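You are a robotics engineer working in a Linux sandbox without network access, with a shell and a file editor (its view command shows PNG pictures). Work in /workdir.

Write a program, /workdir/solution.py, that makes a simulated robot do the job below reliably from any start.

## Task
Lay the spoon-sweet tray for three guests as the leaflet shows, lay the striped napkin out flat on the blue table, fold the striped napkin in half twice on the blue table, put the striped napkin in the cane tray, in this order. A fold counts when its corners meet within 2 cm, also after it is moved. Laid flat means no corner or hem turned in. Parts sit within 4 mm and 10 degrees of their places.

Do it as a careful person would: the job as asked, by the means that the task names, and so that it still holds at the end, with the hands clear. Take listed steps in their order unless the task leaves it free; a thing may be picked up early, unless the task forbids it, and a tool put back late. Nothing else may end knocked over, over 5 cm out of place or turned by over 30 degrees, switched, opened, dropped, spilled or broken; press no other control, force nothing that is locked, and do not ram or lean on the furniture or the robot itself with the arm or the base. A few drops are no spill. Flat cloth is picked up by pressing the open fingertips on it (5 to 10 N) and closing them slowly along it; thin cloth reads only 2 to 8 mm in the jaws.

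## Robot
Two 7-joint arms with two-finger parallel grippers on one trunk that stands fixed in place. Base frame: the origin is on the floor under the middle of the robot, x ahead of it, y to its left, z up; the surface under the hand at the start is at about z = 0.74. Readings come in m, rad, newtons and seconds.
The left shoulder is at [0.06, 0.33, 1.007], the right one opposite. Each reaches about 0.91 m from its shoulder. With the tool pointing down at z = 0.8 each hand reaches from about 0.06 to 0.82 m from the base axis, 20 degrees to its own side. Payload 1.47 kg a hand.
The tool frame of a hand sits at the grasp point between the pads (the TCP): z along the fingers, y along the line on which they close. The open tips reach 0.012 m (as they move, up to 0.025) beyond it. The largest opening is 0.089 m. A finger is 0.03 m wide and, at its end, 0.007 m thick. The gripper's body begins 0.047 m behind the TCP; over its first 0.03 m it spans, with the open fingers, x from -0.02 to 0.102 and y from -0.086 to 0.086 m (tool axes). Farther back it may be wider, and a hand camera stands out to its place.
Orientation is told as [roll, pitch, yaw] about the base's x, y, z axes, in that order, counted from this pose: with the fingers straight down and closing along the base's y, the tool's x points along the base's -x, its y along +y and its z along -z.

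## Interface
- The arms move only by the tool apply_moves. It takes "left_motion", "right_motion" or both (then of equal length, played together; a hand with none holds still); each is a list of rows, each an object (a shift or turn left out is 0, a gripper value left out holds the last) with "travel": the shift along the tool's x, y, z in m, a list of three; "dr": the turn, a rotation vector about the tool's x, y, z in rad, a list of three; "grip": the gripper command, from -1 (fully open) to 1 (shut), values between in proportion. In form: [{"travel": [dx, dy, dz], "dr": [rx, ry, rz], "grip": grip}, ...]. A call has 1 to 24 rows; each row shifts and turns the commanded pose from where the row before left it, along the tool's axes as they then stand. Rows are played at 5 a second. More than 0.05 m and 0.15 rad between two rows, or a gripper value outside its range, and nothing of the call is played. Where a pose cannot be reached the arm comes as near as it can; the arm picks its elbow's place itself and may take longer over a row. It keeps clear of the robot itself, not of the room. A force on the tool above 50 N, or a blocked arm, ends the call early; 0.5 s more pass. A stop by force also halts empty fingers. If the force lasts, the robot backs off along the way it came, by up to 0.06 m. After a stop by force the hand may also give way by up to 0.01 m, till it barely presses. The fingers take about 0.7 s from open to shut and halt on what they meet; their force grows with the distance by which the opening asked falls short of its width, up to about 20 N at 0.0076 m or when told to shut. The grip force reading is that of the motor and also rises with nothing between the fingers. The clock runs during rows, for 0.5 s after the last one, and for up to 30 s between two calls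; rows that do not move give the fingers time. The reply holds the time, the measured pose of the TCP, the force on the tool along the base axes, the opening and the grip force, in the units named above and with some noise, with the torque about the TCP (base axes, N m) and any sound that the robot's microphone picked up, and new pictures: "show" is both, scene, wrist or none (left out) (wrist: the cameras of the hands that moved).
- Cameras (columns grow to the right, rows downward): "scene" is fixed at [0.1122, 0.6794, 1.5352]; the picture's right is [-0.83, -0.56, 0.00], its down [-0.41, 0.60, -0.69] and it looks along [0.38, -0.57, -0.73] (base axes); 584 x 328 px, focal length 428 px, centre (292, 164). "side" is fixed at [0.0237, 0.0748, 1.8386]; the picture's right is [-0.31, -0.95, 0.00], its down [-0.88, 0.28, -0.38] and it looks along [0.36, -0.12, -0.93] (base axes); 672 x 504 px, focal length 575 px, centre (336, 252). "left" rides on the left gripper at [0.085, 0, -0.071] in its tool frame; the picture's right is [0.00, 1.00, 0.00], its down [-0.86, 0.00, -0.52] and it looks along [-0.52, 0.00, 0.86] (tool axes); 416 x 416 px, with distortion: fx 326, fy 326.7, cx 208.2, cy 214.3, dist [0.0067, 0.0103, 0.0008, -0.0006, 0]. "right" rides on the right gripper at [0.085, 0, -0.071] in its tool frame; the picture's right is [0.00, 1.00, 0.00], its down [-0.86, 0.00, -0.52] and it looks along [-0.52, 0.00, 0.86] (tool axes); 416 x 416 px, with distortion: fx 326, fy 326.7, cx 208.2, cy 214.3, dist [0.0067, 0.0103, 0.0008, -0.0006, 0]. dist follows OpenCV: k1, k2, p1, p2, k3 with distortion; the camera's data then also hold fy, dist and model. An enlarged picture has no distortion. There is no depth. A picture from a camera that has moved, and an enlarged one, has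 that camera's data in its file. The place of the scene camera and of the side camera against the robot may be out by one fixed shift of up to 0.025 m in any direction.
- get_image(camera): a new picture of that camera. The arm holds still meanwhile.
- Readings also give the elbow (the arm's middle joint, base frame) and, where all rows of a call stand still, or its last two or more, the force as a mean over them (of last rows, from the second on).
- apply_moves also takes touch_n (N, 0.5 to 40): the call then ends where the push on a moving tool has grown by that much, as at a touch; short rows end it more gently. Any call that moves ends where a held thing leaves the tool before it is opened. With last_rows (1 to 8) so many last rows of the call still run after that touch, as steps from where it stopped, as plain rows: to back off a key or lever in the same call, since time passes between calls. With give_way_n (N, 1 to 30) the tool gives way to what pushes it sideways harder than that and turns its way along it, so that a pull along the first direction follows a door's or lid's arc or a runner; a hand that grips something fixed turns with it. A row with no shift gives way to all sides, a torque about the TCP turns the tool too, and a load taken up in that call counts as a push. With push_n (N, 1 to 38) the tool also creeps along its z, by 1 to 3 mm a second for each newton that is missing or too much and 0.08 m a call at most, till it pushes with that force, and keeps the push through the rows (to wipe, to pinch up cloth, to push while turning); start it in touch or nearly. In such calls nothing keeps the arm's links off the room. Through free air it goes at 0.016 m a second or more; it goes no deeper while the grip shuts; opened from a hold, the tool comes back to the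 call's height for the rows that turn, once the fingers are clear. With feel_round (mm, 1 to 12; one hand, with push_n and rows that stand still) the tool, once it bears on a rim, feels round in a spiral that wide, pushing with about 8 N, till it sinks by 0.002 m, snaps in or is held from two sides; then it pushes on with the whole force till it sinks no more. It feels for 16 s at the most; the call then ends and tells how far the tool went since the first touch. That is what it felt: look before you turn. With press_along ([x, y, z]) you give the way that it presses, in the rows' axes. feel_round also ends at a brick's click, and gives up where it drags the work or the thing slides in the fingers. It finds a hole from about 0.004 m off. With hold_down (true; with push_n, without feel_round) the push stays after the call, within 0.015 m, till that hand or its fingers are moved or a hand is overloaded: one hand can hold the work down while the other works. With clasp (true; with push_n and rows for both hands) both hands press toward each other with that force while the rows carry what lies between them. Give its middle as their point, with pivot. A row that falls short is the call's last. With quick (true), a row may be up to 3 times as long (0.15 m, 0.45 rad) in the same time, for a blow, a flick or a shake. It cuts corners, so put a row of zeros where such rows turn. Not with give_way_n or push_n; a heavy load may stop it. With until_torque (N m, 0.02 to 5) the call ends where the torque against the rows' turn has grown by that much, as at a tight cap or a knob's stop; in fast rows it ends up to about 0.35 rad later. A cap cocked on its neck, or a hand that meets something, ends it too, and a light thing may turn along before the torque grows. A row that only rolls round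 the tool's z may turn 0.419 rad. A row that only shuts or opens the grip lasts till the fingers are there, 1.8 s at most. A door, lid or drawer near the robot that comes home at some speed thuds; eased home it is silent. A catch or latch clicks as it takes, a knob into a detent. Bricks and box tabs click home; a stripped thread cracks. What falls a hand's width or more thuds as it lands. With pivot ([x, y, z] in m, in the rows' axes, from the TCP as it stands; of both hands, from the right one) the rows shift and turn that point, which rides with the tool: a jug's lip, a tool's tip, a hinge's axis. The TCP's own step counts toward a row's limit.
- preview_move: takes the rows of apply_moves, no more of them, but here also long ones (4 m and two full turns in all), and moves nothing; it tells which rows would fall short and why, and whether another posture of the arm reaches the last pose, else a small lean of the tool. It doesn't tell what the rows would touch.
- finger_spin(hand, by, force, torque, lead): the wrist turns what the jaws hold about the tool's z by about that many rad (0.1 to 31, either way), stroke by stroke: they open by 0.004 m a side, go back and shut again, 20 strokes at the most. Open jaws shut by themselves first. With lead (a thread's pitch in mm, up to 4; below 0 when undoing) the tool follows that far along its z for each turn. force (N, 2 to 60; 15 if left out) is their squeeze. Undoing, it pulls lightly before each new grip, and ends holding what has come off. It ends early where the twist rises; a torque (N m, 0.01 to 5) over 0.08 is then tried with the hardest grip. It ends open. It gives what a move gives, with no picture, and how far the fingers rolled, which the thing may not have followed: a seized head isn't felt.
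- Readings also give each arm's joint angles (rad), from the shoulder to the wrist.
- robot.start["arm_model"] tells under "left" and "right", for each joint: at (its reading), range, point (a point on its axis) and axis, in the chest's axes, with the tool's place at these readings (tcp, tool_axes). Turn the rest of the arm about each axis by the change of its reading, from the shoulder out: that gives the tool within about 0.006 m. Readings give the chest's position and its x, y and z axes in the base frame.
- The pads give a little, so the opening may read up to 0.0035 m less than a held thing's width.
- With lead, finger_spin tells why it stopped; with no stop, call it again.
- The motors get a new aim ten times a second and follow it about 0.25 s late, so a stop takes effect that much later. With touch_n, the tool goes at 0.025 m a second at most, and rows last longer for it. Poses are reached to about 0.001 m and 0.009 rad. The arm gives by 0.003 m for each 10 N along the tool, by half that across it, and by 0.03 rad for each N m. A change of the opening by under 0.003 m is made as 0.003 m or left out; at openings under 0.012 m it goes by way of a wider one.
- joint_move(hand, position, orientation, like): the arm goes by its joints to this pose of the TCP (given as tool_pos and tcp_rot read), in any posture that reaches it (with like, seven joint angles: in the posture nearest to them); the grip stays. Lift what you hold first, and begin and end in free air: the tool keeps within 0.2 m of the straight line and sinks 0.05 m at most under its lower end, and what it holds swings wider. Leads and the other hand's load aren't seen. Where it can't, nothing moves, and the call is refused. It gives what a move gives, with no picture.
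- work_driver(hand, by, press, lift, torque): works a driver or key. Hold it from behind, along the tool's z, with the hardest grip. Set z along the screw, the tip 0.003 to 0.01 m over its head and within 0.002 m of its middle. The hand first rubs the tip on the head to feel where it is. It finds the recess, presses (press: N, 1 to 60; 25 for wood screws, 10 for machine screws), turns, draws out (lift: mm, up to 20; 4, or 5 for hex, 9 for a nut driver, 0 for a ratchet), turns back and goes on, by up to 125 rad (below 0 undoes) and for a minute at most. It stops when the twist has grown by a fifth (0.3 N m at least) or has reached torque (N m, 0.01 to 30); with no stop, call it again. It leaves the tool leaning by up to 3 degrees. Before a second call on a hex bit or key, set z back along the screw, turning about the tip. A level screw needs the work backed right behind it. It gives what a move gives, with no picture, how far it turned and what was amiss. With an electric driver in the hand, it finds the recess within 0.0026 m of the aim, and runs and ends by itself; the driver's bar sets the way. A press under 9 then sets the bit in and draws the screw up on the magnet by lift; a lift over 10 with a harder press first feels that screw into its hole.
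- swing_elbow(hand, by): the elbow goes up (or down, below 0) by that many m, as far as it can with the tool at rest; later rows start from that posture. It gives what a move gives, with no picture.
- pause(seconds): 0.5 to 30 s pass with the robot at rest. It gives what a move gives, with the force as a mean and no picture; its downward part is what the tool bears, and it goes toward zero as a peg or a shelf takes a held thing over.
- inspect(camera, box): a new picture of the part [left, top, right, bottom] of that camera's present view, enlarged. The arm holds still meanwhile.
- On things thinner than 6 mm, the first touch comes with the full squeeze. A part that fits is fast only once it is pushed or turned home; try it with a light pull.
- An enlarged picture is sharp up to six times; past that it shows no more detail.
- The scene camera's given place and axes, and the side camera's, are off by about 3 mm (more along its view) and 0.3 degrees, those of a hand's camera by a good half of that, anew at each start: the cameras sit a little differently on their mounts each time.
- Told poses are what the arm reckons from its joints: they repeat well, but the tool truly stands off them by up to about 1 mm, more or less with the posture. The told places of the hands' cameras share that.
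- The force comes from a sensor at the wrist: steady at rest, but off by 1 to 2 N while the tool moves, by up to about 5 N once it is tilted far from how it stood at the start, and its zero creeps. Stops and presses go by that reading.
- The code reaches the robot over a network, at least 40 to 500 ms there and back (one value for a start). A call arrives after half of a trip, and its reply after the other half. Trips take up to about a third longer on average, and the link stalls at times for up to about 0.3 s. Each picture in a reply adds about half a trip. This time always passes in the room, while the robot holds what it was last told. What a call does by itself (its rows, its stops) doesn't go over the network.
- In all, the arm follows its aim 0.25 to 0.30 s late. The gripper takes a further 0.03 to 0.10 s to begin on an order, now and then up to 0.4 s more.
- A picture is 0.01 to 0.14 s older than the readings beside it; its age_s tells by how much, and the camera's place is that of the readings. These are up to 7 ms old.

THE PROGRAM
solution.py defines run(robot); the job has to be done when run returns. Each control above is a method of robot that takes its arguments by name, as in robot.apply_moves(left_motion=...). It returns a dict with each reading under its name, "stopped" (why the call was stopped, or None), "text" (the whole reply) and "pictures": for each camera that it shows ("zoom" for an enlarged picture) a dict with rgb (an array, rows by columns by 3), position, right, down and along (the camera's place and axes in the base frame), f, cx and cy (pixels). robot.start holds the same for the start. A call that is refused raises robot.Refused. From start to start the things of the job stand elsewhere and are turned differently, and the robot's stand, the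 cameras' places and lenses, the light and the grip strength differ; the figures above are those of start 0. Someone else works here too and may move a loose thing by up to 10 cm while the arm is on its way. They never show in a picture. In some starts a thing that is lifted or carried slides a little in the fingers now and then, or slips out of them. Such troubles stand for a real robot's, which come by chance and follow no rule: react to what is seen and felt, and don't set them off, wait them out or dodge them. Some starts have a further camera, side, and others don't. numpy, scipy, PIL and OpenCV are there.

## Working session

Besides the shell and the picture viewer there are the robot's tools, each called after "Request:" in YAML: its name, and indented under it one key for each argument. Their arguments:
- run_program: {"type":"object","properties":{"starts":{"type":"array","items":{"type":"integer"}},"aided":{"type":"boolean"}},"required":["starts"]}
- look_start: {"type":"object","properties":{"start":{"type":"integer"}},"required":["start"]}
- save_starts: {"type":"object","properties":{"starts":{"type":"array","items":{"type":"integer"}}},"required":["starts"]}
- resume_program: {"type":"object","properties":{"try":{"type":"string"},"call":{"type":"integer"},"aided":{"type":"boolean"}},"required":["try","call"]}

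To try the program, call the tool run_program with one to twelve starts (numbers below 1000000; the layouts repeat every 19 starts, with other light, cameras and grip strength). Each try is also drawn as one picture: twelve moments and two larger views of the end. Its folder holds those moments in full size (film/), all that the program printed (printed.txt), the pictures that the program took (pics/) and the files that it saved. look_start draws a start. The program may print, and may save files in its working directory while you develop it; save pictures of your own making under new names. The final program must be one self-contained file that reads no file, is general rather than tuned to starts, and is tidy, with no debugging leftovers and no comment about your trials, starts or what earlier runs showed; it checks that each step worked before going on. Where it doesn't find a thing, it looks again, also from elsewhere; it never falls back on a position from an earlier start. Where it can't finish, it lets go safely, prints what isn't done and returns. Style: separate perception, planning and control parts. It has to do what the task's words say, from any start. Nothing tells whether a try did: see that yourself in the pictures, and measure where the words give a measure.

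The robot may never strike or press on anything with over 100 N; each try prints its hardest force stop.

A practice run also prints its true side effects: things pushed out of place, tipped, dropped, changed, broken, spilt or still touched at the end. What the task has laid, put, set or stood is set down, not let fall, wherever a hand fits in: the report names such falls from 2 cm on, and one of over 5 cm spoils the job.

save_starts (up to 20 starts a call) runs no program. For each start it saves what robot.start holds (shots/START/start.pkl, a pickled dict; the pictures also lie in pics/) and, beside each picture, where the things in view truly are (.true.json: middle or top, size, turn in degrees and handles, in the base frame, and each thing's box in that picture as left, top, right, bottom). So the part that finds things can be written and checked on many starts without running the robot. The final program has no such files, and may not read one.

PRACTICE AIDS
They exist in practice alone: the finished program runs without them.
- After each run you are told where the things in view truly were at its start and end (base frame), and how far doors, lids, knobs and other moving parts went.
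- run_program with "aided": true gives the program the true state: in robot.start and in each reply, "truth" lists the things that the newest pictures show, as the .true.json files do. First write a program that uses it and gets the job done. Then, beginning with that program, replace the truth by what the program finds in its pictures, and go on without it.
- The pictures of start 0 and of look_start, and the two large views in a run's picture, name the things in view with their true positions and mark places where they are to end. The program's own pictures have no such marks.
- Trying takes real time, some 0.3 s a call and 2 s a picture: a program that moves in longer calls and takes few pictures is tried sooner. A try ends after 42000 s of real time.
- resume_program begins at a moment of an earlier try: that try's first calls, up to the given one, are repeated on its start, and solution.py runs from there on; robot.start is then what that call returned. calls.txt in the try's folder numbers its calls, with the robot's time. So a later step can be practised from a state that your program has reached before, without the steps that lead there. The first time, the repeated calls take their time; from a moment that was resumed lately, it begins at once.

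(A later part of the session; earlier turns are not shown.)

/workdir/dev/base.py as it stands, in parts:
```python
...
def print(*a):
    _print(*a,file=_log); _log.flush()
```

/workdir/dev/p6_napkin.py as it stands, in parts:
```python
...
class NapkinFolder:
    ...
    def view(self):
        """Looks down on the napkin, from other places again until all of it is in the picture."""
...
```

```bash
cd /workdir/runs; for d in 063*; do echo "== $d"; grep -v '^  #' $d/log.txt | grep -E '^(TRAY DONE|STAGE H|OVERHANG|SCOOP|SNAP (shut|laid|stowed)|SETBACK|LANDING|ALL DONE|Trace)' | grep -v "STAGE" | cut -c1-130; done
```

```text
== 063_start264
TRAY DONE 28 edge [ 0.176 -0.2  ]
LANDING table
LANDING table
LANDING table
LANDING table
OVERHANG 0.0483 [ 0.181 -0.545] [ 0.1375 -0.5665] -0.0244
SNAP shut 331   33    1    4|  27    2    0|  17    1  -16|   7    1    9 E27 w3.2
SCOOP 3.2
SNAP laid 341 -183  -44  102|-178  -36   91|-189  -43   83|-185  -26   97 E22 w88.7
SNAP stowed 343 (array([0.0539, 0.072 ]), array([0.0113, 0.0063]))
ALL DONE
== 063_start266
TRAY DONE 27 edge [ 0.229 -0.2  ]
LANDING edge
LANDING edge
OVERHANG 0.0503 [ 0.233 -0.545] [ 0.1877 -0.5615] 0.0052
OVERHANG 0.0447 [ 0.233 -0.545] [ 0.1927 -0.5643] -0.0068
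SNAP shut 168   25    1   -8|  29    1    3|  33    2    4|  27    2   -0 E14 w3.7
SCOOP 3.7
SNAP laid 179 -225  -45    8|-220  -48   17|-219  -51   17|-217  -44   16 E12 w88.7
SNAP stowed 181 (array([0.0694, 0.0516]), array([-0.0032, -0.015 ]))
ALL DONE
LANDING edge
LANDING edge
OVERHANG 0.0498 [ 0.233 -0.545] [ 0.1882 -0.5608] 0.0092
SNAP shut 356   35    2    6|  30    1    5|  28    1   -8|  33    3   -2 E16 w3.7
SCOOP 3.7
SNAP laid 367 -221  -54   18|-222  -52   18|-226  -46    8|-214  -45   13 E14 w88.7
SNAP stowed 369 (array([0.0528, 0.0664]), array([-0.0208, -0.007 ]))
ALL DONE
== 063_start267
TRAY DONE 28 edge [ 0.332 -0.2  ]
LANDING edge
LANDING edge
OVERHANG 0.0454 [ 0.333 -0.545] [ 0.2921 -0.5668] -0.0136
SNAP shut 209   32    2    5|  25    1    7|  26    1    1|  33    3    4 E8 w3.6
SCOOP 3.6
SNAP laid 219 -185  -45   99|-189  -41  100|-193  -45   96|-186  -44   97 E9 w88.8
SNAP stowed 221 (array([0.0674, 0.0522]), array([-0.0033,  0.0239]))
ALL DONE
SETBACK the jaws missed it
LANDING edge
LANDING edge
OVERHANG 0.0417 [ 0.333 -0.545] [ 0.2954 -0.5669] -0.0136
SNAP shut 351   20    1   -5|  23    1    2|  27    1    2|  25    3   -2 E10 w3.6
SCOOP 3.6
SNAP laid 361 -197  -42   93|-195  -40   98|-193  -41  100|-191  -39   93 E8 w88.8
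SNAP stowed 363 (array([0.0313, 0.0671]), array([0.0044, 0.0029]))
SETBACK it does not lie folded in the cane tray
LANDING edge
LANDING edge
== 063_start268
TRAY DONE 27 edge [ 0.28 -0.2 ]
LANDING edge
LANDING edge
OVERHANG 0.0479 [ 0.282 -0.545] [ 0.2389 -0.5613] 0.0039
SNAP shut 202   29    0   -5|  31    1    3|  35    2    0|  31    2   -1 E8 w3.6
SCOOP 3.6
SNAP laid 212 -204  -59   59|-200  -59   66|-200  -61   64|-199  -54   60 E7 w88.4
SNAP stowed 214 (array([0.0668, 0.0306]), array([-0.0027, -0.0034]))
SETBACK it does not lie folded in the cane tray
LANDING edge
== 063_start269
TRAY DONE 28 edge [ 0.28 -0.2 ]
LANDING edge
LANDING edge
LANDING edge
SETBACK the jaws missed it
SETBACK the jaws missed it
LANDING edge
LANDING edge
SETBACK the jaws missed it
SETBACK the jaws missed it
== 063_start270
TRAY DONE 28 edge [ 0.332 -0.2  ]
SETBACK the jaws missed it
LANDING edge
LANDING edge
SETBACK the jaws missed it
SETBACK the jaws missed it
SETBACK the jaws missed it
== 063_start271
TRAY DONE 27 edge [ 0.177 -0.2  ]
LANDING table
LANDING table
OVERHANG 0.0531 [ 0.1823 -0.545 ] [ 0.1345 -0.561 ] 0.0172
OVERHANG 0.0467 [ 0.1824 -0.545 ] [ 0.1404 -0.5643] -0.0058
SNAP shut 205   -2   -5  -29|  12    1    4|  30    1    2|  31    2   -4 E45 w3.2
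SCOOP 3.2
SNAP laid 215 -218  -33   32|-208  -42   59|-210  -57   55|-207  -54   49 E34 w88.8
SNAP stowed 217 (array([0.0718, 0.0316]), array([ 0.0054, -0.0001]))
SETBACK it does not lie folded in the cane tray
LANDING table
LANDING table
OVERHANG 0.0511 [ 0.1823 -0.545 ] [ 0.1363 -0.5676] -0.0136
OVERHANG 0.0444 [ 0.1824 -0.545 ] [ 0.1424 -0.5645] -0.0102
SNAP shut 406    9    1  -19|  19    1    9|  24    3    4|  26    2    1 E30 w3.2
SCOOP 3.2
SNAP laid 416 -215  -40   39|-206  -47   59|-208  -49   58|-202  -46   52 E23 w88.8
SNAP stowed 418 (array([0.0685, 0.0315]), array([0.0038, 0.0047]))
SETBACK it does not lie folded in the cane tray
== 063_start272
TRAY DONE 28 edge [ 0.331 -0.2  ]
LANDING edge
LANDING edge
== 063_start275
TRAY DONE 29 edge [ 0.176 -0.2  ]
SETBACK the jaws missed it
LANDING table
LANDING table
OVERHANG 0.0477 [ 0.182 -0.545] [ 0.139  -0.5676] -0.0461
SNAP shut 246   33    3    2|  16    1  -12|  29    1    8|  31    2   13 E29 w3.3
SCOOP 3.3
SNAP laid 256 -215  -50   23|-225  -42   14|-221  -55   24|-218  -54   33 E24 w88.4
SNAP stowed 258 (array([0.0526, 0.0698]), array([-0.0245, -0.0023]))
ALL DONE
== 063_start276
TRAY DONE 54 edge [ 0.176 -0.2  ]
LANDING table
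LANDING table
OVERHANG 0.0522 [ 0.1798 -0.545 ] [ 0.1328 -0.5706] -0.0338
OVERHANG 0.0492 [ 0.1798 -0.545 ] [ 0.1355 -0.5642] -0.009
SNAP shut 400   30    0   12|  21    2    2|  14   -0  -14|  20    0   18 E33 w3.5
SCOOP 3.5
SNAP laid 410 -194  -47   92|-189  -37   74|-204  -45   71|-193  -39   95 E27 w88.7
SNAP stowed 412 (array([0.0547, 0.0733]), array([0.0184, 0.0025]))
ALL DONE
== 063_start278
TRAY DONE 27 edge [ 0.281 -0.2  ]
LANDING edge
LANDING edge
OVERHANG 0.0428 [ 0.281 -0.545] [ 0.2425 -0.5625] -0.0136
SNAP shut 159   24    1   -4|  24    1    3|  30    2    4|  28    3    3 E10 w3.2
SCOOP 3.2
SNAP laid 169 -199  -49   89|-197  -45   92|-196  -47   95|-194  -44   92 E7 w88.8
SNAP stowed 171 (array([0.0672, 0.0515]), array([-0.0063, -0.0172]))
ALL DONE
LANDING edge
LANDING edge
SETBACK the jaws missed it
LANDING edge
LANDING edge
== 063_start279
TRAY DONE 28 edge [ 0.18 -0.2 ]
LANDING table
LANDING table
LANDING table
```

```bash
cd /workdir/dev; cat t28.py; cat raw.py
```

```text
# fold stages: corners relative to the held line: (along the line from its middle, ahead, down) in mm
import sys,re,glob,ast,numpy as np
F=int(sys.argv[2])
for d in sorted(glob.glob('/workdir/runs/'+sys.argv[1])):
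    on=False; C0=None
    for l in open(d+'/log.txt'):
        m=re.match(r'  #\d+ pic right look<view.*?(\[\[.*\]\])',l)
        if m:
            C0=np.array(ast.literal_eval(m[1]))
            if on:
                D=sorted(np.linalg.norm(a-b) for i,a in enumerate(C0) for b in C0[:i]); print('    R', 'E%.0f'%(1000*D[-1]) if F==2 else 'e%.0f %.0f'%(1000*D[0],1000*D[1]), l.split()[0]); on=False
        if l.startswith('FOLD'):
            on=(float(re.search(r' s([\d.]+)',l)[1])<0.2)==(F==2); pre=C0
        if on and l.startswith('PINCH'): print(d[-3:],re.search(r'opening=([\d.]+), push=(\d+)',l).groups(),*l.split()[1:3])
        if on and l.startswith('STAGE'):
            w=l.split(None,3); x=ast.literal_eval(w[3])
            if x['C'] is None: continue
            T=np.array(x['tips']); C=np.array(x['C']); a=(T[0]-T[1])[:2]; s=np.linalg.norm(a); a/=s; b=np.array([a[1],-a[0]]); mid=T.mean(0)
            rel=lambda C:np.c_[(C[:,:2]-mid[:2])@a,(C[:,:2]-mid[:2])@b,mid[2]-C[:,2]]*1000
            if w[1] in 'PC':
                R0=rel(pre); order=np.lexsort((R0[:,0]*(F==1)+R0[:,2]*(F==2),R0[:,1]>0)); print('    0 s%.0f'%(s*1000),*['%4.0f %4.0f    |'%tuple(r[:2]) for r in R0[order]])
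            R=rel(C)[order]; D=sorted(np.linalg.norm(p-q) for i,p in enumerate(C) for q in C[:i])
            print('%5s     '%w[1],*['%4.0f %4.0f %3.0f|'%tuple(r) for r in R],('E%.0f'%(1000*D[-1]) if F==2 else 'e%.0f %.0f'%(1000*D[0],1000*D[1])) if w[1]!='P' else '')
# raw.py cols size 'run*:nameregex' ... : raw SNAP pictures
import sys,re,glob,pickle,cv2,numpy as np
cols,size=int(sys.argv[1]),int(sys.argv[2]); T=[]
for a in sys.argv[3:]:
    pat,names=a.split(':')
    for d in sorted(glob.glob(f'/workdir/runs/{pat}')):
        L=[('',n) for n in names.split(',')] if names[0].isdigit() else [l.split()[1:3] for l in open(d+'/log.txt') if l.startswith('SNAP') and re.fullmatch(names,l.split()[1])]
        for nm,n in L:
            o=cv2.resize(pickle.load(open(f'{d}/c{int(n):03d}.pkl','rb'))['rgb'],(size,size),interpolation=cv2.INTER_AREA); cv2.putText(o,d.split('/')[-1][:12]+' '+nm+' #'+n,(3,13),0,0.42,(255,255,0),1); T.append(o)
while len(T)%cols: T.append(T[0]*0)
cv2.imwrite('/workdir/v/a.png',np.vstack([np.hstack(T[i:i+cols]) for i in range(0,len(T),cols)])[...,::-1])
```

```bash
cd /workdir/dev; cat > t60.py <<'EOF'
# fold stages: corners relative to the held line (along, ahead, down) in mm: before, hanging, landed.  t60.py 'run*' 1|2
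import sys,re,glob,ast,numpy as np
F=int(sys.argv[2]); P=lambda s:[float(x) for x in re.findall(r'-?\d+\.\d+',s)]
def rel(C,mid,yaw,z=0.74):
    b=np.array([np.cos(yaw),np.sin(yaw)]); a=np.array([-b[1],b[0]])
    return np.c_[(C[:,:2]-mid[:2])@a,(C[:,:2]-mid[:2])@b,z-C[:,2]]*1000
def sc(C):
    D=sorted(np.linalg.norm(p-q) for i,p in enumerate(C) for q in C[:i]); return 'E%.0f'%(1000*D[-1]) if F==2 else 'e%.0f %.0f'%(1000*D[0],1000*D[1])
def row(t,R,order,tail=''): print('   %s'%t,*['%4.0f %4.0f %3.0f|'%tuple(r) for r in R[order]],tail)
for d in sorted(glob.glob('/workdir/runs/'+sys.argv[1])):
    on=False; C0=None
    for l in open(d+'/log.txt'):
        m=re.match(r'  #\d+ pic right look<view.*?(\[\[.*\]\])',l)
        if m:
            C0=np.array(ast.literal_eval(m[1]))
            if on==2: row('R',rel(C0,np.array(L1[:2]),L1[2]),order,sc(C0)+' '+l.split()[0])
            on=False
        if l.startswith('FOLD'):
            v=P(l); L0,L1=v[:5],v[5:10]; on=(L0[3]<0.2)==(F==2); pre=C0
        if on and l.startswith('PINCH'): pin=l.split()[1:3]
        if on and l.startswith('LANDING'):
            R0=rel(pre,np.array(L0[:2]),L0[2]); order=np.lexsort((R0[:,0]*(F==1)-R0[:,2]*(F==2),R0[:,1]>0)); print(d[-3:],*pin,l.split()[1]); row('0',R0,order)
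        if on and l.startswith('STAGE H'):
            x=ast.literal_eval(l.split(None,3)[3]); on=2
            if x['C'] is None: continue
            T=np.array(x['tips']); C=np.array(x['C']); a=(T[0]-T[1])[:2]; mid=T.mean(0)
            row('H',rel(C,mid,np.arctan2(-a[0],a[1]),mid[2]),order,sc(C))
EOF
python3 t60.py '063*' 2
```

```text
264 l2.4 r9.2 table
   0  -67 -139  -1|  -71 -131  -6|  -55  115   0|  -67  138  -1| 
   H  -32   32 139|  -73   -6 105|   -9   20 139|  -62   11 122| E77
   R  -36 -143  -1|  -68 -111  -2|   -6 -129  -9|  -67 -116  -1| E65 #174
264 l4.1 r2.4 table
   0  -66 -138  -1|  -63 -129 -11|  -67  129  -1|  -68  135 -10| 
   H  -61  -17 130|  -59  -23 115|  -54    2 120|  -69   17 117| E41
   R  -70 -127  -2|  -64 -117 -15|  -50 -111  -6|  -75 -103  -8| E26 #317
266 l4.0 r2.8 edge
   0  -70 -137  -1|  -66 -130  -3|  -68  138  -1|  -69  135  -1| 
   H  -65  -11 130|  -66  -13 118|  -74   17 118|  -63    0 127| E32
   R  -69 -127  -4|  -66 -119  -6|  -74 -115  -1|  -68 -123  -3| E13 #145
266 l3.7 r2.5 edge
   0  -68 -135  -1|  -65 -132 -11|  -70  129  -1|  -68  135  -2| 
   H  -62  -14 130|  -62  -30 116|  -59    4 128|  -62    0 124| E36
   R  -63 -128  -1|  -65 -118 -10|  -62 -125  -1|  -72 -115  -1| E16 #342
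267 l3.6 r3.3 edge
   0  -66 -137  -6|  -64 -139  -7|  -66  129  -1|  -65  136  -3| 
   H  -61  -29 122|  -64  -30 116|  -54  -18 115|  -62   -1 124| E30
   R  -73 -117 -11|  -73 -115 -12|  -67 -115  -6|  -73 -113  -1| E11 #194
267 l2.4 r2.7 edge
   0  -64 -136  -1|  -62 -135  -8|  -68  134  -1|  -67  131  -3| 
   H  -64  -18 122|  -67  -26 110|  -65   -1 121|  -68   -2 117| E27
   R  -70 -117  -2|  -70 -111  -9|  -70 -116  -1|  -73 -110  -1| E9 #336
267 l3.3 r2.4 edge
   0  -64 -129  -1|  -55 -134  -3|  -69  131  -5|  -55  128  -7| 
   H  -63  -15 129|  -62  -21 109|  -67   -2 128|  -57    0 112| E27
268 l2.4 r3.2 edge
   0  -68 -137  -1|  -64 -133  -3|  -66  136  -1|  -62  136  -3| 
   H  -62  -11 127|  -62  -16 117|  -59   -9 127|  -64   13 122| E30
   R  -67 -121  -6|  -63 -115  -8|  -65 -120  -5|  -69 -114  -5| E7 #188
269 l2.3 r1.9 edge
   0  -65 -128  -4|  -66 -137  -7|  -65  144  -3|  -62  141  -4| 
   H  -25  -34 138|  -48  -32 129|  -22   46 140|  -68   17 106| E84
   R  -38 -138  -8|  -60 -128  -1|  -31 -153  -1|  -87  -91  -3| E84 #157
269 l2.7 r2.3 edge
   0  -59 -128  -5|  -65 -135  -7|  -61  139  -1|  -63  141  -2| 
   H  -22  -22 136|  -53  -18 127|  -67    8 115|  -68   12 105| E65
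   R  -29 -138  -7|  -57 -129  -1|  -76 -106  -1|  -85  -90  -1| E74 #436
270 l2.4 r10.4 edge
   0  -68 -134  -1|  -68 -135  -7|  -70  140  -1|  -58  128 -17| 
   H  -14   -9 155|  -70   -8 116|  -20   28 142|  -62   33 102| E83
   R  -15 -153  -7|  -70 -118  -6|  -22 -153  -6|  -74 -102  -1| E78 #284
271 l2.4 r2.8 table
   0  -63 -140  -1|  -69 -138  -3|  -68  137  -1|  -66  135  -1| 
   H  -60  -16 128|  -64  -24 119|  -67   18 119|  -61   -1 126| E42
   R  -68 -126  -1|  -69 -120  -3|  -71  -84  -1|  -61 -122  -1| E42 #181
271 l2.4 r3.2 table
   0  -57 -139  -1|  -64 -135 -10|  -66  135  -1|  -67  138  -2| 
   H  -55  -25 119|  -60  -34 113|  -59  -14 122|  -71   14 116| E49
   R  -74 -113  -1|  -76 -108  -8|  -69 -113  -3|  -83  -88  -1| E29 #382
272 l2.4 r2.0 edge
   0  -67 -128  -1|  -66 -136  -1|  -67  142  -5|  -64  134 -11| 
   H  -31   -3 139|  -65  -21 112|    4   39 138|  -54   37 112| E94
   R  -22 -143  -1|  -60 -120  -1|  -11 -156  -1|  -58 -101  -1| E72 #364
275 l4.3 r2.6 table
   0  -67 -133  -1|  -62 -134  -1|  -64  137  -1|  -67  133  -7| 
   H  -64  -20 119|  -60   -0 128|  -65   15 127|  -66   20 116| E40
   R  -68 -118  -4|  -61 -126  -1|  -65 -124  -1|  -71 -101  -1| E27 #230
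276 l2.3 r2.9 table
   0  -65 -135  -1|  -63 -123 -13|  -66  138  -2|  -70  141  -9| 
   H  -63   -6 124|  -42  -49  95|  -61   11 122|  -73   16 111| E74
   R  -74 -119  -3|  -69 -101 -14|  -66 -118  -4|  -84  -91  -1| E33 #376
278 l3.5 r2.9 edge
   0  -64 -137  -1|  -63 -135  -2|  -65  133  -1|  -64  141  -2| 
   H  -62  -14 126|  -63  -22 118|  -57  -12 125|  -61    2 126| E25
   R  -69 -122  -2|  -67 -119  -4|  -67 -117  -1|  -73 -114  -1| E9 #144
278 l3.2 r1.9 edge
   0  -54 -138  -1|  -52 -137  -7|  -62  140  -2|  -60  135  -5| 
   H   60  -25 163|  -20  -30 125|   33   16 160|  -46   -4 108| E121
   R   77 -163  -1|  -17 -134  -4|   41 -157  -1|  -55  -96  -1| E148 #362
278 l1.6 r8.3 edge
   0  -60 -134  -7|  -61 -129  -7|  -57  142  -5|  -58  138  -6| 
   H  -12   -6 114|   36  -28 145|   38   -0 157|  -54   -8 115| E101
279 l5.7 r3.0 table
   0  -59 -136  -1|  -60 -136  -1|  -56  138  -1|  -63  138  -3| 
   H  -62  -12 127|  -64  -13 121|  -54   -5 126|  -67   -0 121| E15
   R  -68 -123  -7|  -65 -119  -8|  -57 -122  -7|  -75 -106  -4| E24 #261
```

```bash
cd /workdir/runs; for s in 264 271 275 276 266; do echo == $s; grep -B2 -h "^OVERHANG" 063_start$s/log.txt | grep "pic\|SNAP view" | cut -c1-190; done; cd ../dev; python3 raw.py 4 330 '063*:stowed'
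```

```text
== 264
  #326 pic right look<view<_timed_view [[0.141,-0.559,0.732],[0.15,-0.558,0.748],[0.16,-0.572,0.737],[0.161,-0.545,0.739]] 0.26
SNAP view 326 share 0.24 box [145 147] d 6 T 0.26 [18, 20, 27, 25, 24, 19] z [-8  8 -3 -1]
== 271
  #191 pic right look<view<_timed_view [[0.178,-0.573,0.74],[0.152,-0.551,0.723],[0.147,-0.556,0.721],[0.147,-0.56,0.732]] 0.26
SNAP view 191 share 0.24 box [141 151] d 3 T 0.26 [38, 7, 12, 35, 40, 14] z [  0 -17 -19  -8]
  #200 pic right look<view<_timed_view [[0.185,-0.575,0.741],[0.157,-0.553,0.724],[0.153,-0.558,0.722],[0.152,-0.563,0.733]] 0.26
SNAP view 200 share 0.25 box [142 151] d 9 T 0.26 [39, 7, 12, 36, 41, 14] z [  1 -16 -18  -7]
  #392 pic right look<view<_timed_view [[0.164,-0.576,0.736],[0.147,-0.553,0.733],[0.148,-0.558,0.73],[0.147,-0.562,0.742]] 0.26
SNAP view 392 share 0.24 box [144 149] d 3 T 0.26 [29, 6, 13, 23, 25, 13] z [ -4  -7 -10   2]
  #401 pic right look<view<_timed_view [[0.169,-0.572,0.74],[0.152,-0.55,0.738],[0.151,-0.554,0.736],[0.153,-0.558,0.746]] 0.26
SNAP view 401 share 0.25 box [146 148] d 11 T 0.26 [28, 5, 11, 22, 26, 11] z [ 0 -2 -4  6]
== 275
  #241 pic right look<view<_timed_view [[0.149,-0.562,0.733],[0.168,-0.57,0.729],[0.154,-0.557,0.717],[0.147,-0.552,0.723]] 0.27
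SNAP view 241 share 0.24 box [145 146] d 4 T 0.27 [21, 23, 10, 14, 17, 28] z [ -7 -11 -23 -17]
== 276
  #386 pic right look<view<_timed_view [[0.142,-0.556,0.719],[0.15,-0.557,0.748],[0.158,-0.574,0.729],[0.144,-0.547,0.722]] 0.27
SNAP view 386 share 0.24 box [144 146] d 4 T 0.27 [30, 27, 31, 10, 26, 28] z [-21   8 -11 -18]
  #395 pic right look<view<_timed_view [[0.145,-0.548,0.728],[0.157,-0.552,0.749],[0.161,-0.567,0.736],[0.148,-0.54,0.729]] 0.27
SNAP view 395 share 0.25 box [146 148] d 12 T 0.27 [25, 20, 31, 9, 26, 25] z [-12   9  -4 -11]
== 266
  #154 pic right look<view<_timed_view [[0.204,-0.566,0.723],[0.198,-0.557,0.724],[0.194,-0.557,0.723],[0.198,-0.557,0.734]] 0.27
SNAP view 154 share 0.24 box [141 146] d 6 T 0.27 [11, 4, 12, 15, 13, 10] z [-17 -16 -17  -6]
  #163 pic right look<view<_timed_view [[0.206,-0.567,0.729],[0.199,-0.558,0.731],[0.195,-0.558,0.73],[0.202,-0.558,0.738]] 0.27
SNAP view 163 share 0.25 box [143 145] d 11 T 0.27 [12, 4, 11, 13, 14, 8] z [-11  -9 -10  -2]
  #351 pic right look<view<_timed_view [[0.196,-0.553,0.724],[0.2,-0.552,0.722],[0.204,-0.565,0.726],[0.198,-0.558,0.739]] 0.27
SNAP view 351 share 0.24 box [143 146] d 8 T 0.27 [5, 14, 16, 16, 15, 18] z [-16 -18 -14  -1]
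```

View /workdir/v/a.png

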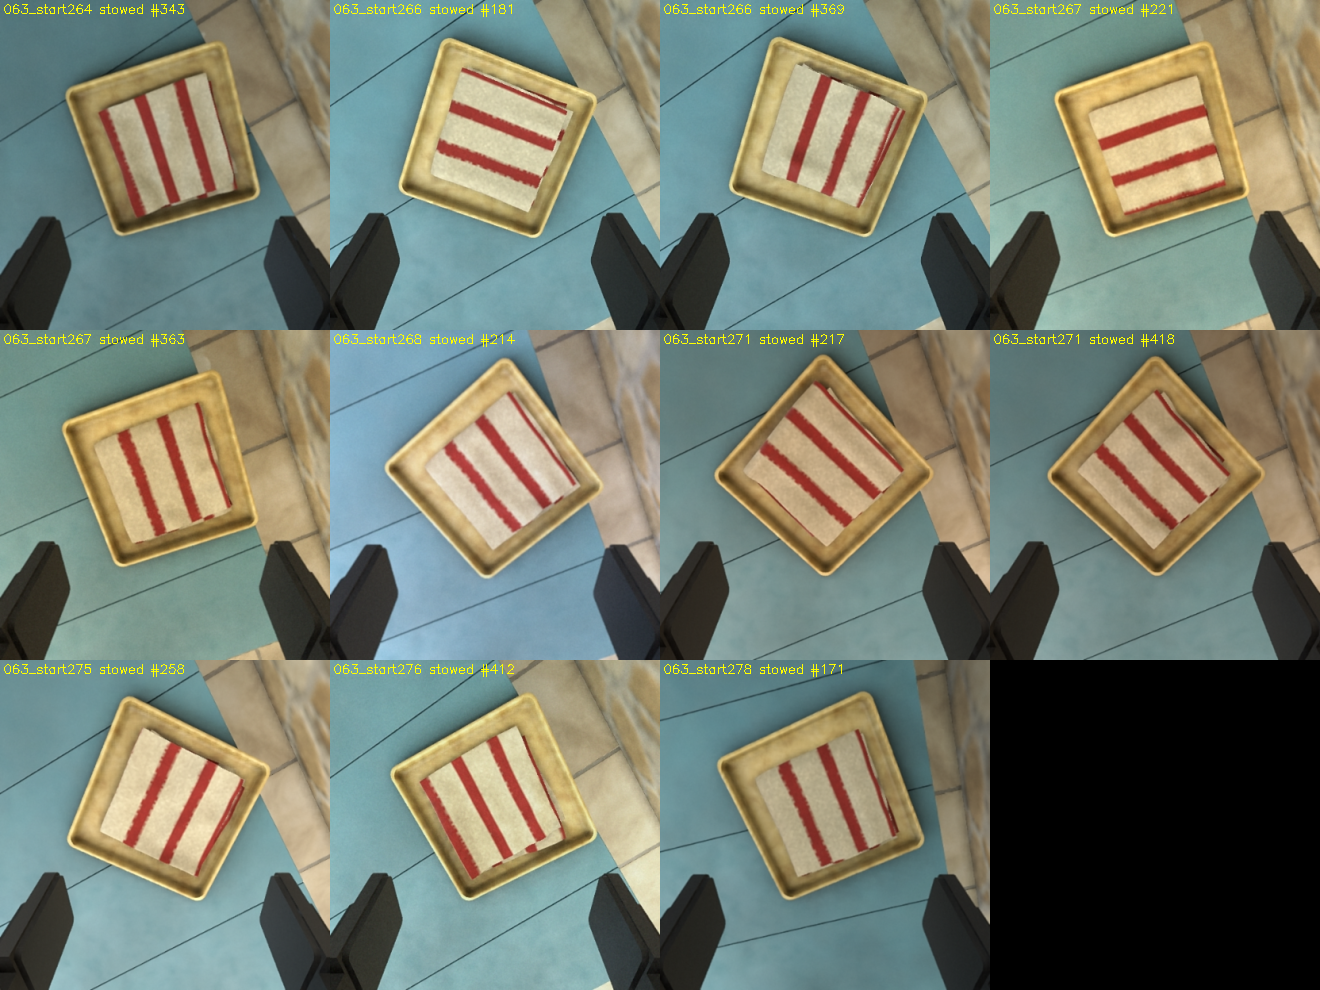

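```bash
cd /workdir/runs; for d in 063*; do grep -v '^  #' $d/log.txt | grep -E '^(SNAP view|FOLD|PINCH|WIPE|FLIP)' | awk -v s=${d#063_start} '/^SNAP view/{if(p)print s,p,"->",n; p=""; n=""; if($5>0.97){match($0,/d -?[0-9]+/); d=substr($0,RSTART+2,RLENGTH-2)+0; if(d<=7)p=$0}; next} {if(n=="")n=$1}' | sed 's/SNAP view//'; done
```

```text
264  124 share 1.01 box [275 278] d 5 T 0.96 [264, 260, 271, 275, 388, 368] z [ 1 16  6  1] -> FOLD
264  269 share 1.02 box [272 279] d 5 T 0.96 [265, 268, 263, 268, 385, 367] z [ 2  8  1 11] -> FOLD
266  98 share 1.03 box [279 280] d 2 T 0.98 [271, 275, 273, 270, 390, 379] z [1 4 1 1] -> FOLD
266  295 share 1.02 box [274 279] d 5 T 0.96 [264, 273, 270, 265, 382, 377] z [10  1  1  4] -> FOLD
267  147 share 1.02 box [277 278] d 6 T 0.97 [257, 265, 273, 273, 385, 369] z [ 1 18  1  1] -> FOLD
267  288 share 1.04 box [278 281] d 4 T 0.99 [272, 271, 274, 271, 386, 383] z [1 1 1 7] -> FOLD
267  410 share 1.01 box [275 279] d 6 T 0.96 [267, 271, 269, 262, 378, 378] z [4 2 1 4] -> PINCH
267  427 share 0.99 box [274 281] d 5 T 0.95 [243, 274, 272, 273, 370, 381] z [1 2 1 1] -> PINCH
267  444 share 1.04 box [275 281] d 4 T 0.99 [267, 275, 274, 272, 383, 386] z [1 2 1 1] -> FOLD
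268  124 share 1.01 box [275 279] d 6 T 0.96 [254, 269, 270, 269, 378, 372] z [ 2 13  1  1] -> PINCH
268  141 share 1.02 box [272 284] d 4 T 0.98 [264, 276, 269, 271, 383, 380] z [1 4 1 1] -> FOLD
268  401 share 1.03 box [279 280] d 7 T 0.99 [273, 275, 274, 260, 381, 384] z [1 3 1 1] -> FLIP
268  442 share 1.01 box [276 280] d 5 T 0.96 [267, 272, 270, 260, 378, 377] z [1 1 7 9] -> PINCH
268  459 share 1.03 box [277 280] d 5 T 0.98 [273, 275, 269, 263, 388, 376] z [1 1 1 6] -> PINCH
268  476 share 1.02 box [273 283] d 7 T 0.97 [261, 269, 273, 264, 386, 369] z [5 1 1 6] -> PINCH
269  109 share 1.02 box [278 279] d 5 T 0.96 [267, 270, 275, 265, 389, 373] z [1 1 1 1] -> FOLD
269  193 share 1.05 box [278 281] d 5 T 0.99 [271, 266, 277, 275, 389, 381] z [2 1 1 1] -> FOLD
269  390 share 1.03 box [276 282] d 5 T 0.97 [263, 266, 276, 270, 382, 377] z [1 1 1 1] -> FOLD
270  238 share 1.02 box [276 283] d 4 T 0.97 [265, 259, 273, 273, 389, 368] z [ 5 11  8  2] -> FOLD
271  135 share 1.04 box [276 281] d 2 T 1.0 [273, 277, 272, 275, 388, 387] z [1 2 4 1] -> FOLD
271  335 share 1.04 box [277 282] d 6 T 0.99 [272, 269, 260, 276, 380, 382] z [ 1  2 12  1] -> FOLD
272  231 share 1.01 box [277 281] d 6 T 0.95 [266, 268, 255, 262, 386, 355] z [ 1 13  1  6] -> PINCH
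272  256 share 1.02 box [272 285] d 7 T 0.96 [268, 264, 257, 273, 385, 365] z [ 1  6  1 10] -> WIPE
272  264 share 1.02 box [272 286] d 5 T 0.96 [268, 263, 259, 273, 386, 365] z [ 1  6  1 10] -> PINCH
272  298 share 1.02 box [274 286] d 5 T 0.97 [270, 269, 268, 267, 390, 369] z [1 6 1 9] -> PINCH
272  317 share 1.04 box [279 281] d 5 T 0.98 [269, 271, 272, 271, 389, 377] z [1 6 1 7] -> FOLD
275  155 share 1.02 box [276 278] d 7 T 0.96 [268, 272, 259, 262, 380, 369] z [ 2  4  1 21] -> WIPE
275  163 share 1.02 box [276 278] d 7 T 0.97 [268, 271, 259, 262, 380, 369] z [ 2  4  1 22] -> PINCH
275  181 share 1.04 box [275 283] d 3 T 0.99 [272, 267, 275, 269, 383, 383] z [2 4 1 1] -> FOLD
276  220 share 1.01 box [274 282] d 7 T 0.97 [253, 255, 270, 272, 387, 353] z [ 4 17  2  5] -> WIPE
276  228 share 1.01 box [275 281] d 5 T 0.97 [258, 258, 270, 272, 387, 360] z [ 4 13  2  5] -> PINCH
276  270 share 1.02 box [275 281] d 4 T 0.98 [260, 272, 272, 270, 388, 371] z [ 8 10  3  2] -> PINCH
276  287 share 1.01 box [271 285] d 5 T 0.97 [266, 270, 267, 273, 388, 372] z [3 9 2 2] -> PINCH
276  304 share 1.02 box [275 284] d 5 T 0.98 [257, 270, 271, 274, 389, 368] z [2 8 3 3] -> PINCH
276  329 share 1.02 box [274 283] d 5 T 0.98 [263, 269, 269, 272, 386, 372] z [3 9 3 1] -> FOLD
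278  97 share 1.03 box [278 280] d 6 T 0.98 [272, 268, 267, 275, 387, 377] z [2 1 1 1] -> FOLD
278  315 share 1.03 box [276 283] d 3 T 0.98 [270, 276, 268, 270, 383, 384] z [8 1 1 4] -> FOLD
278  453 share 1.02 box [274 279] d 6 T 0.96 [266, 265, 270, 271, 378, 380] z [4 3 1 1] -> FOLD
279  108 share 1.01 box [275 280] d 4 T 0.97 [263, 277, 271, 272, 388, 378] z [7 6 1 1] -> FOLD
279  188 share 0.99 box [274 278] d 7 T 0.94 [236, 270, 271, 269, 368, 370] z [ 1 12  1  1] -> WIPE
279  196 share 0.99 box [274 278] d 7 T 0.94 [236, 270, 271, 269, 368, 370] z [ 1 12  1  1] -> PINCH
279  215 share 1.02 box [272 282] d 4 T 0.97 [262, 273, 269, 276, 385, 378] z [ 3 11  1  1] -> FOLD
```

```bash
cd /workdir/dev; python3 raw.py 4 330 '063_start264:141,287' '063_start267:461,164' '063_start270:255' '063_start276:346' '063_start269:137,220,416' '063_start272:344' '063_start278:341,125'
```

```text
(no output)
```

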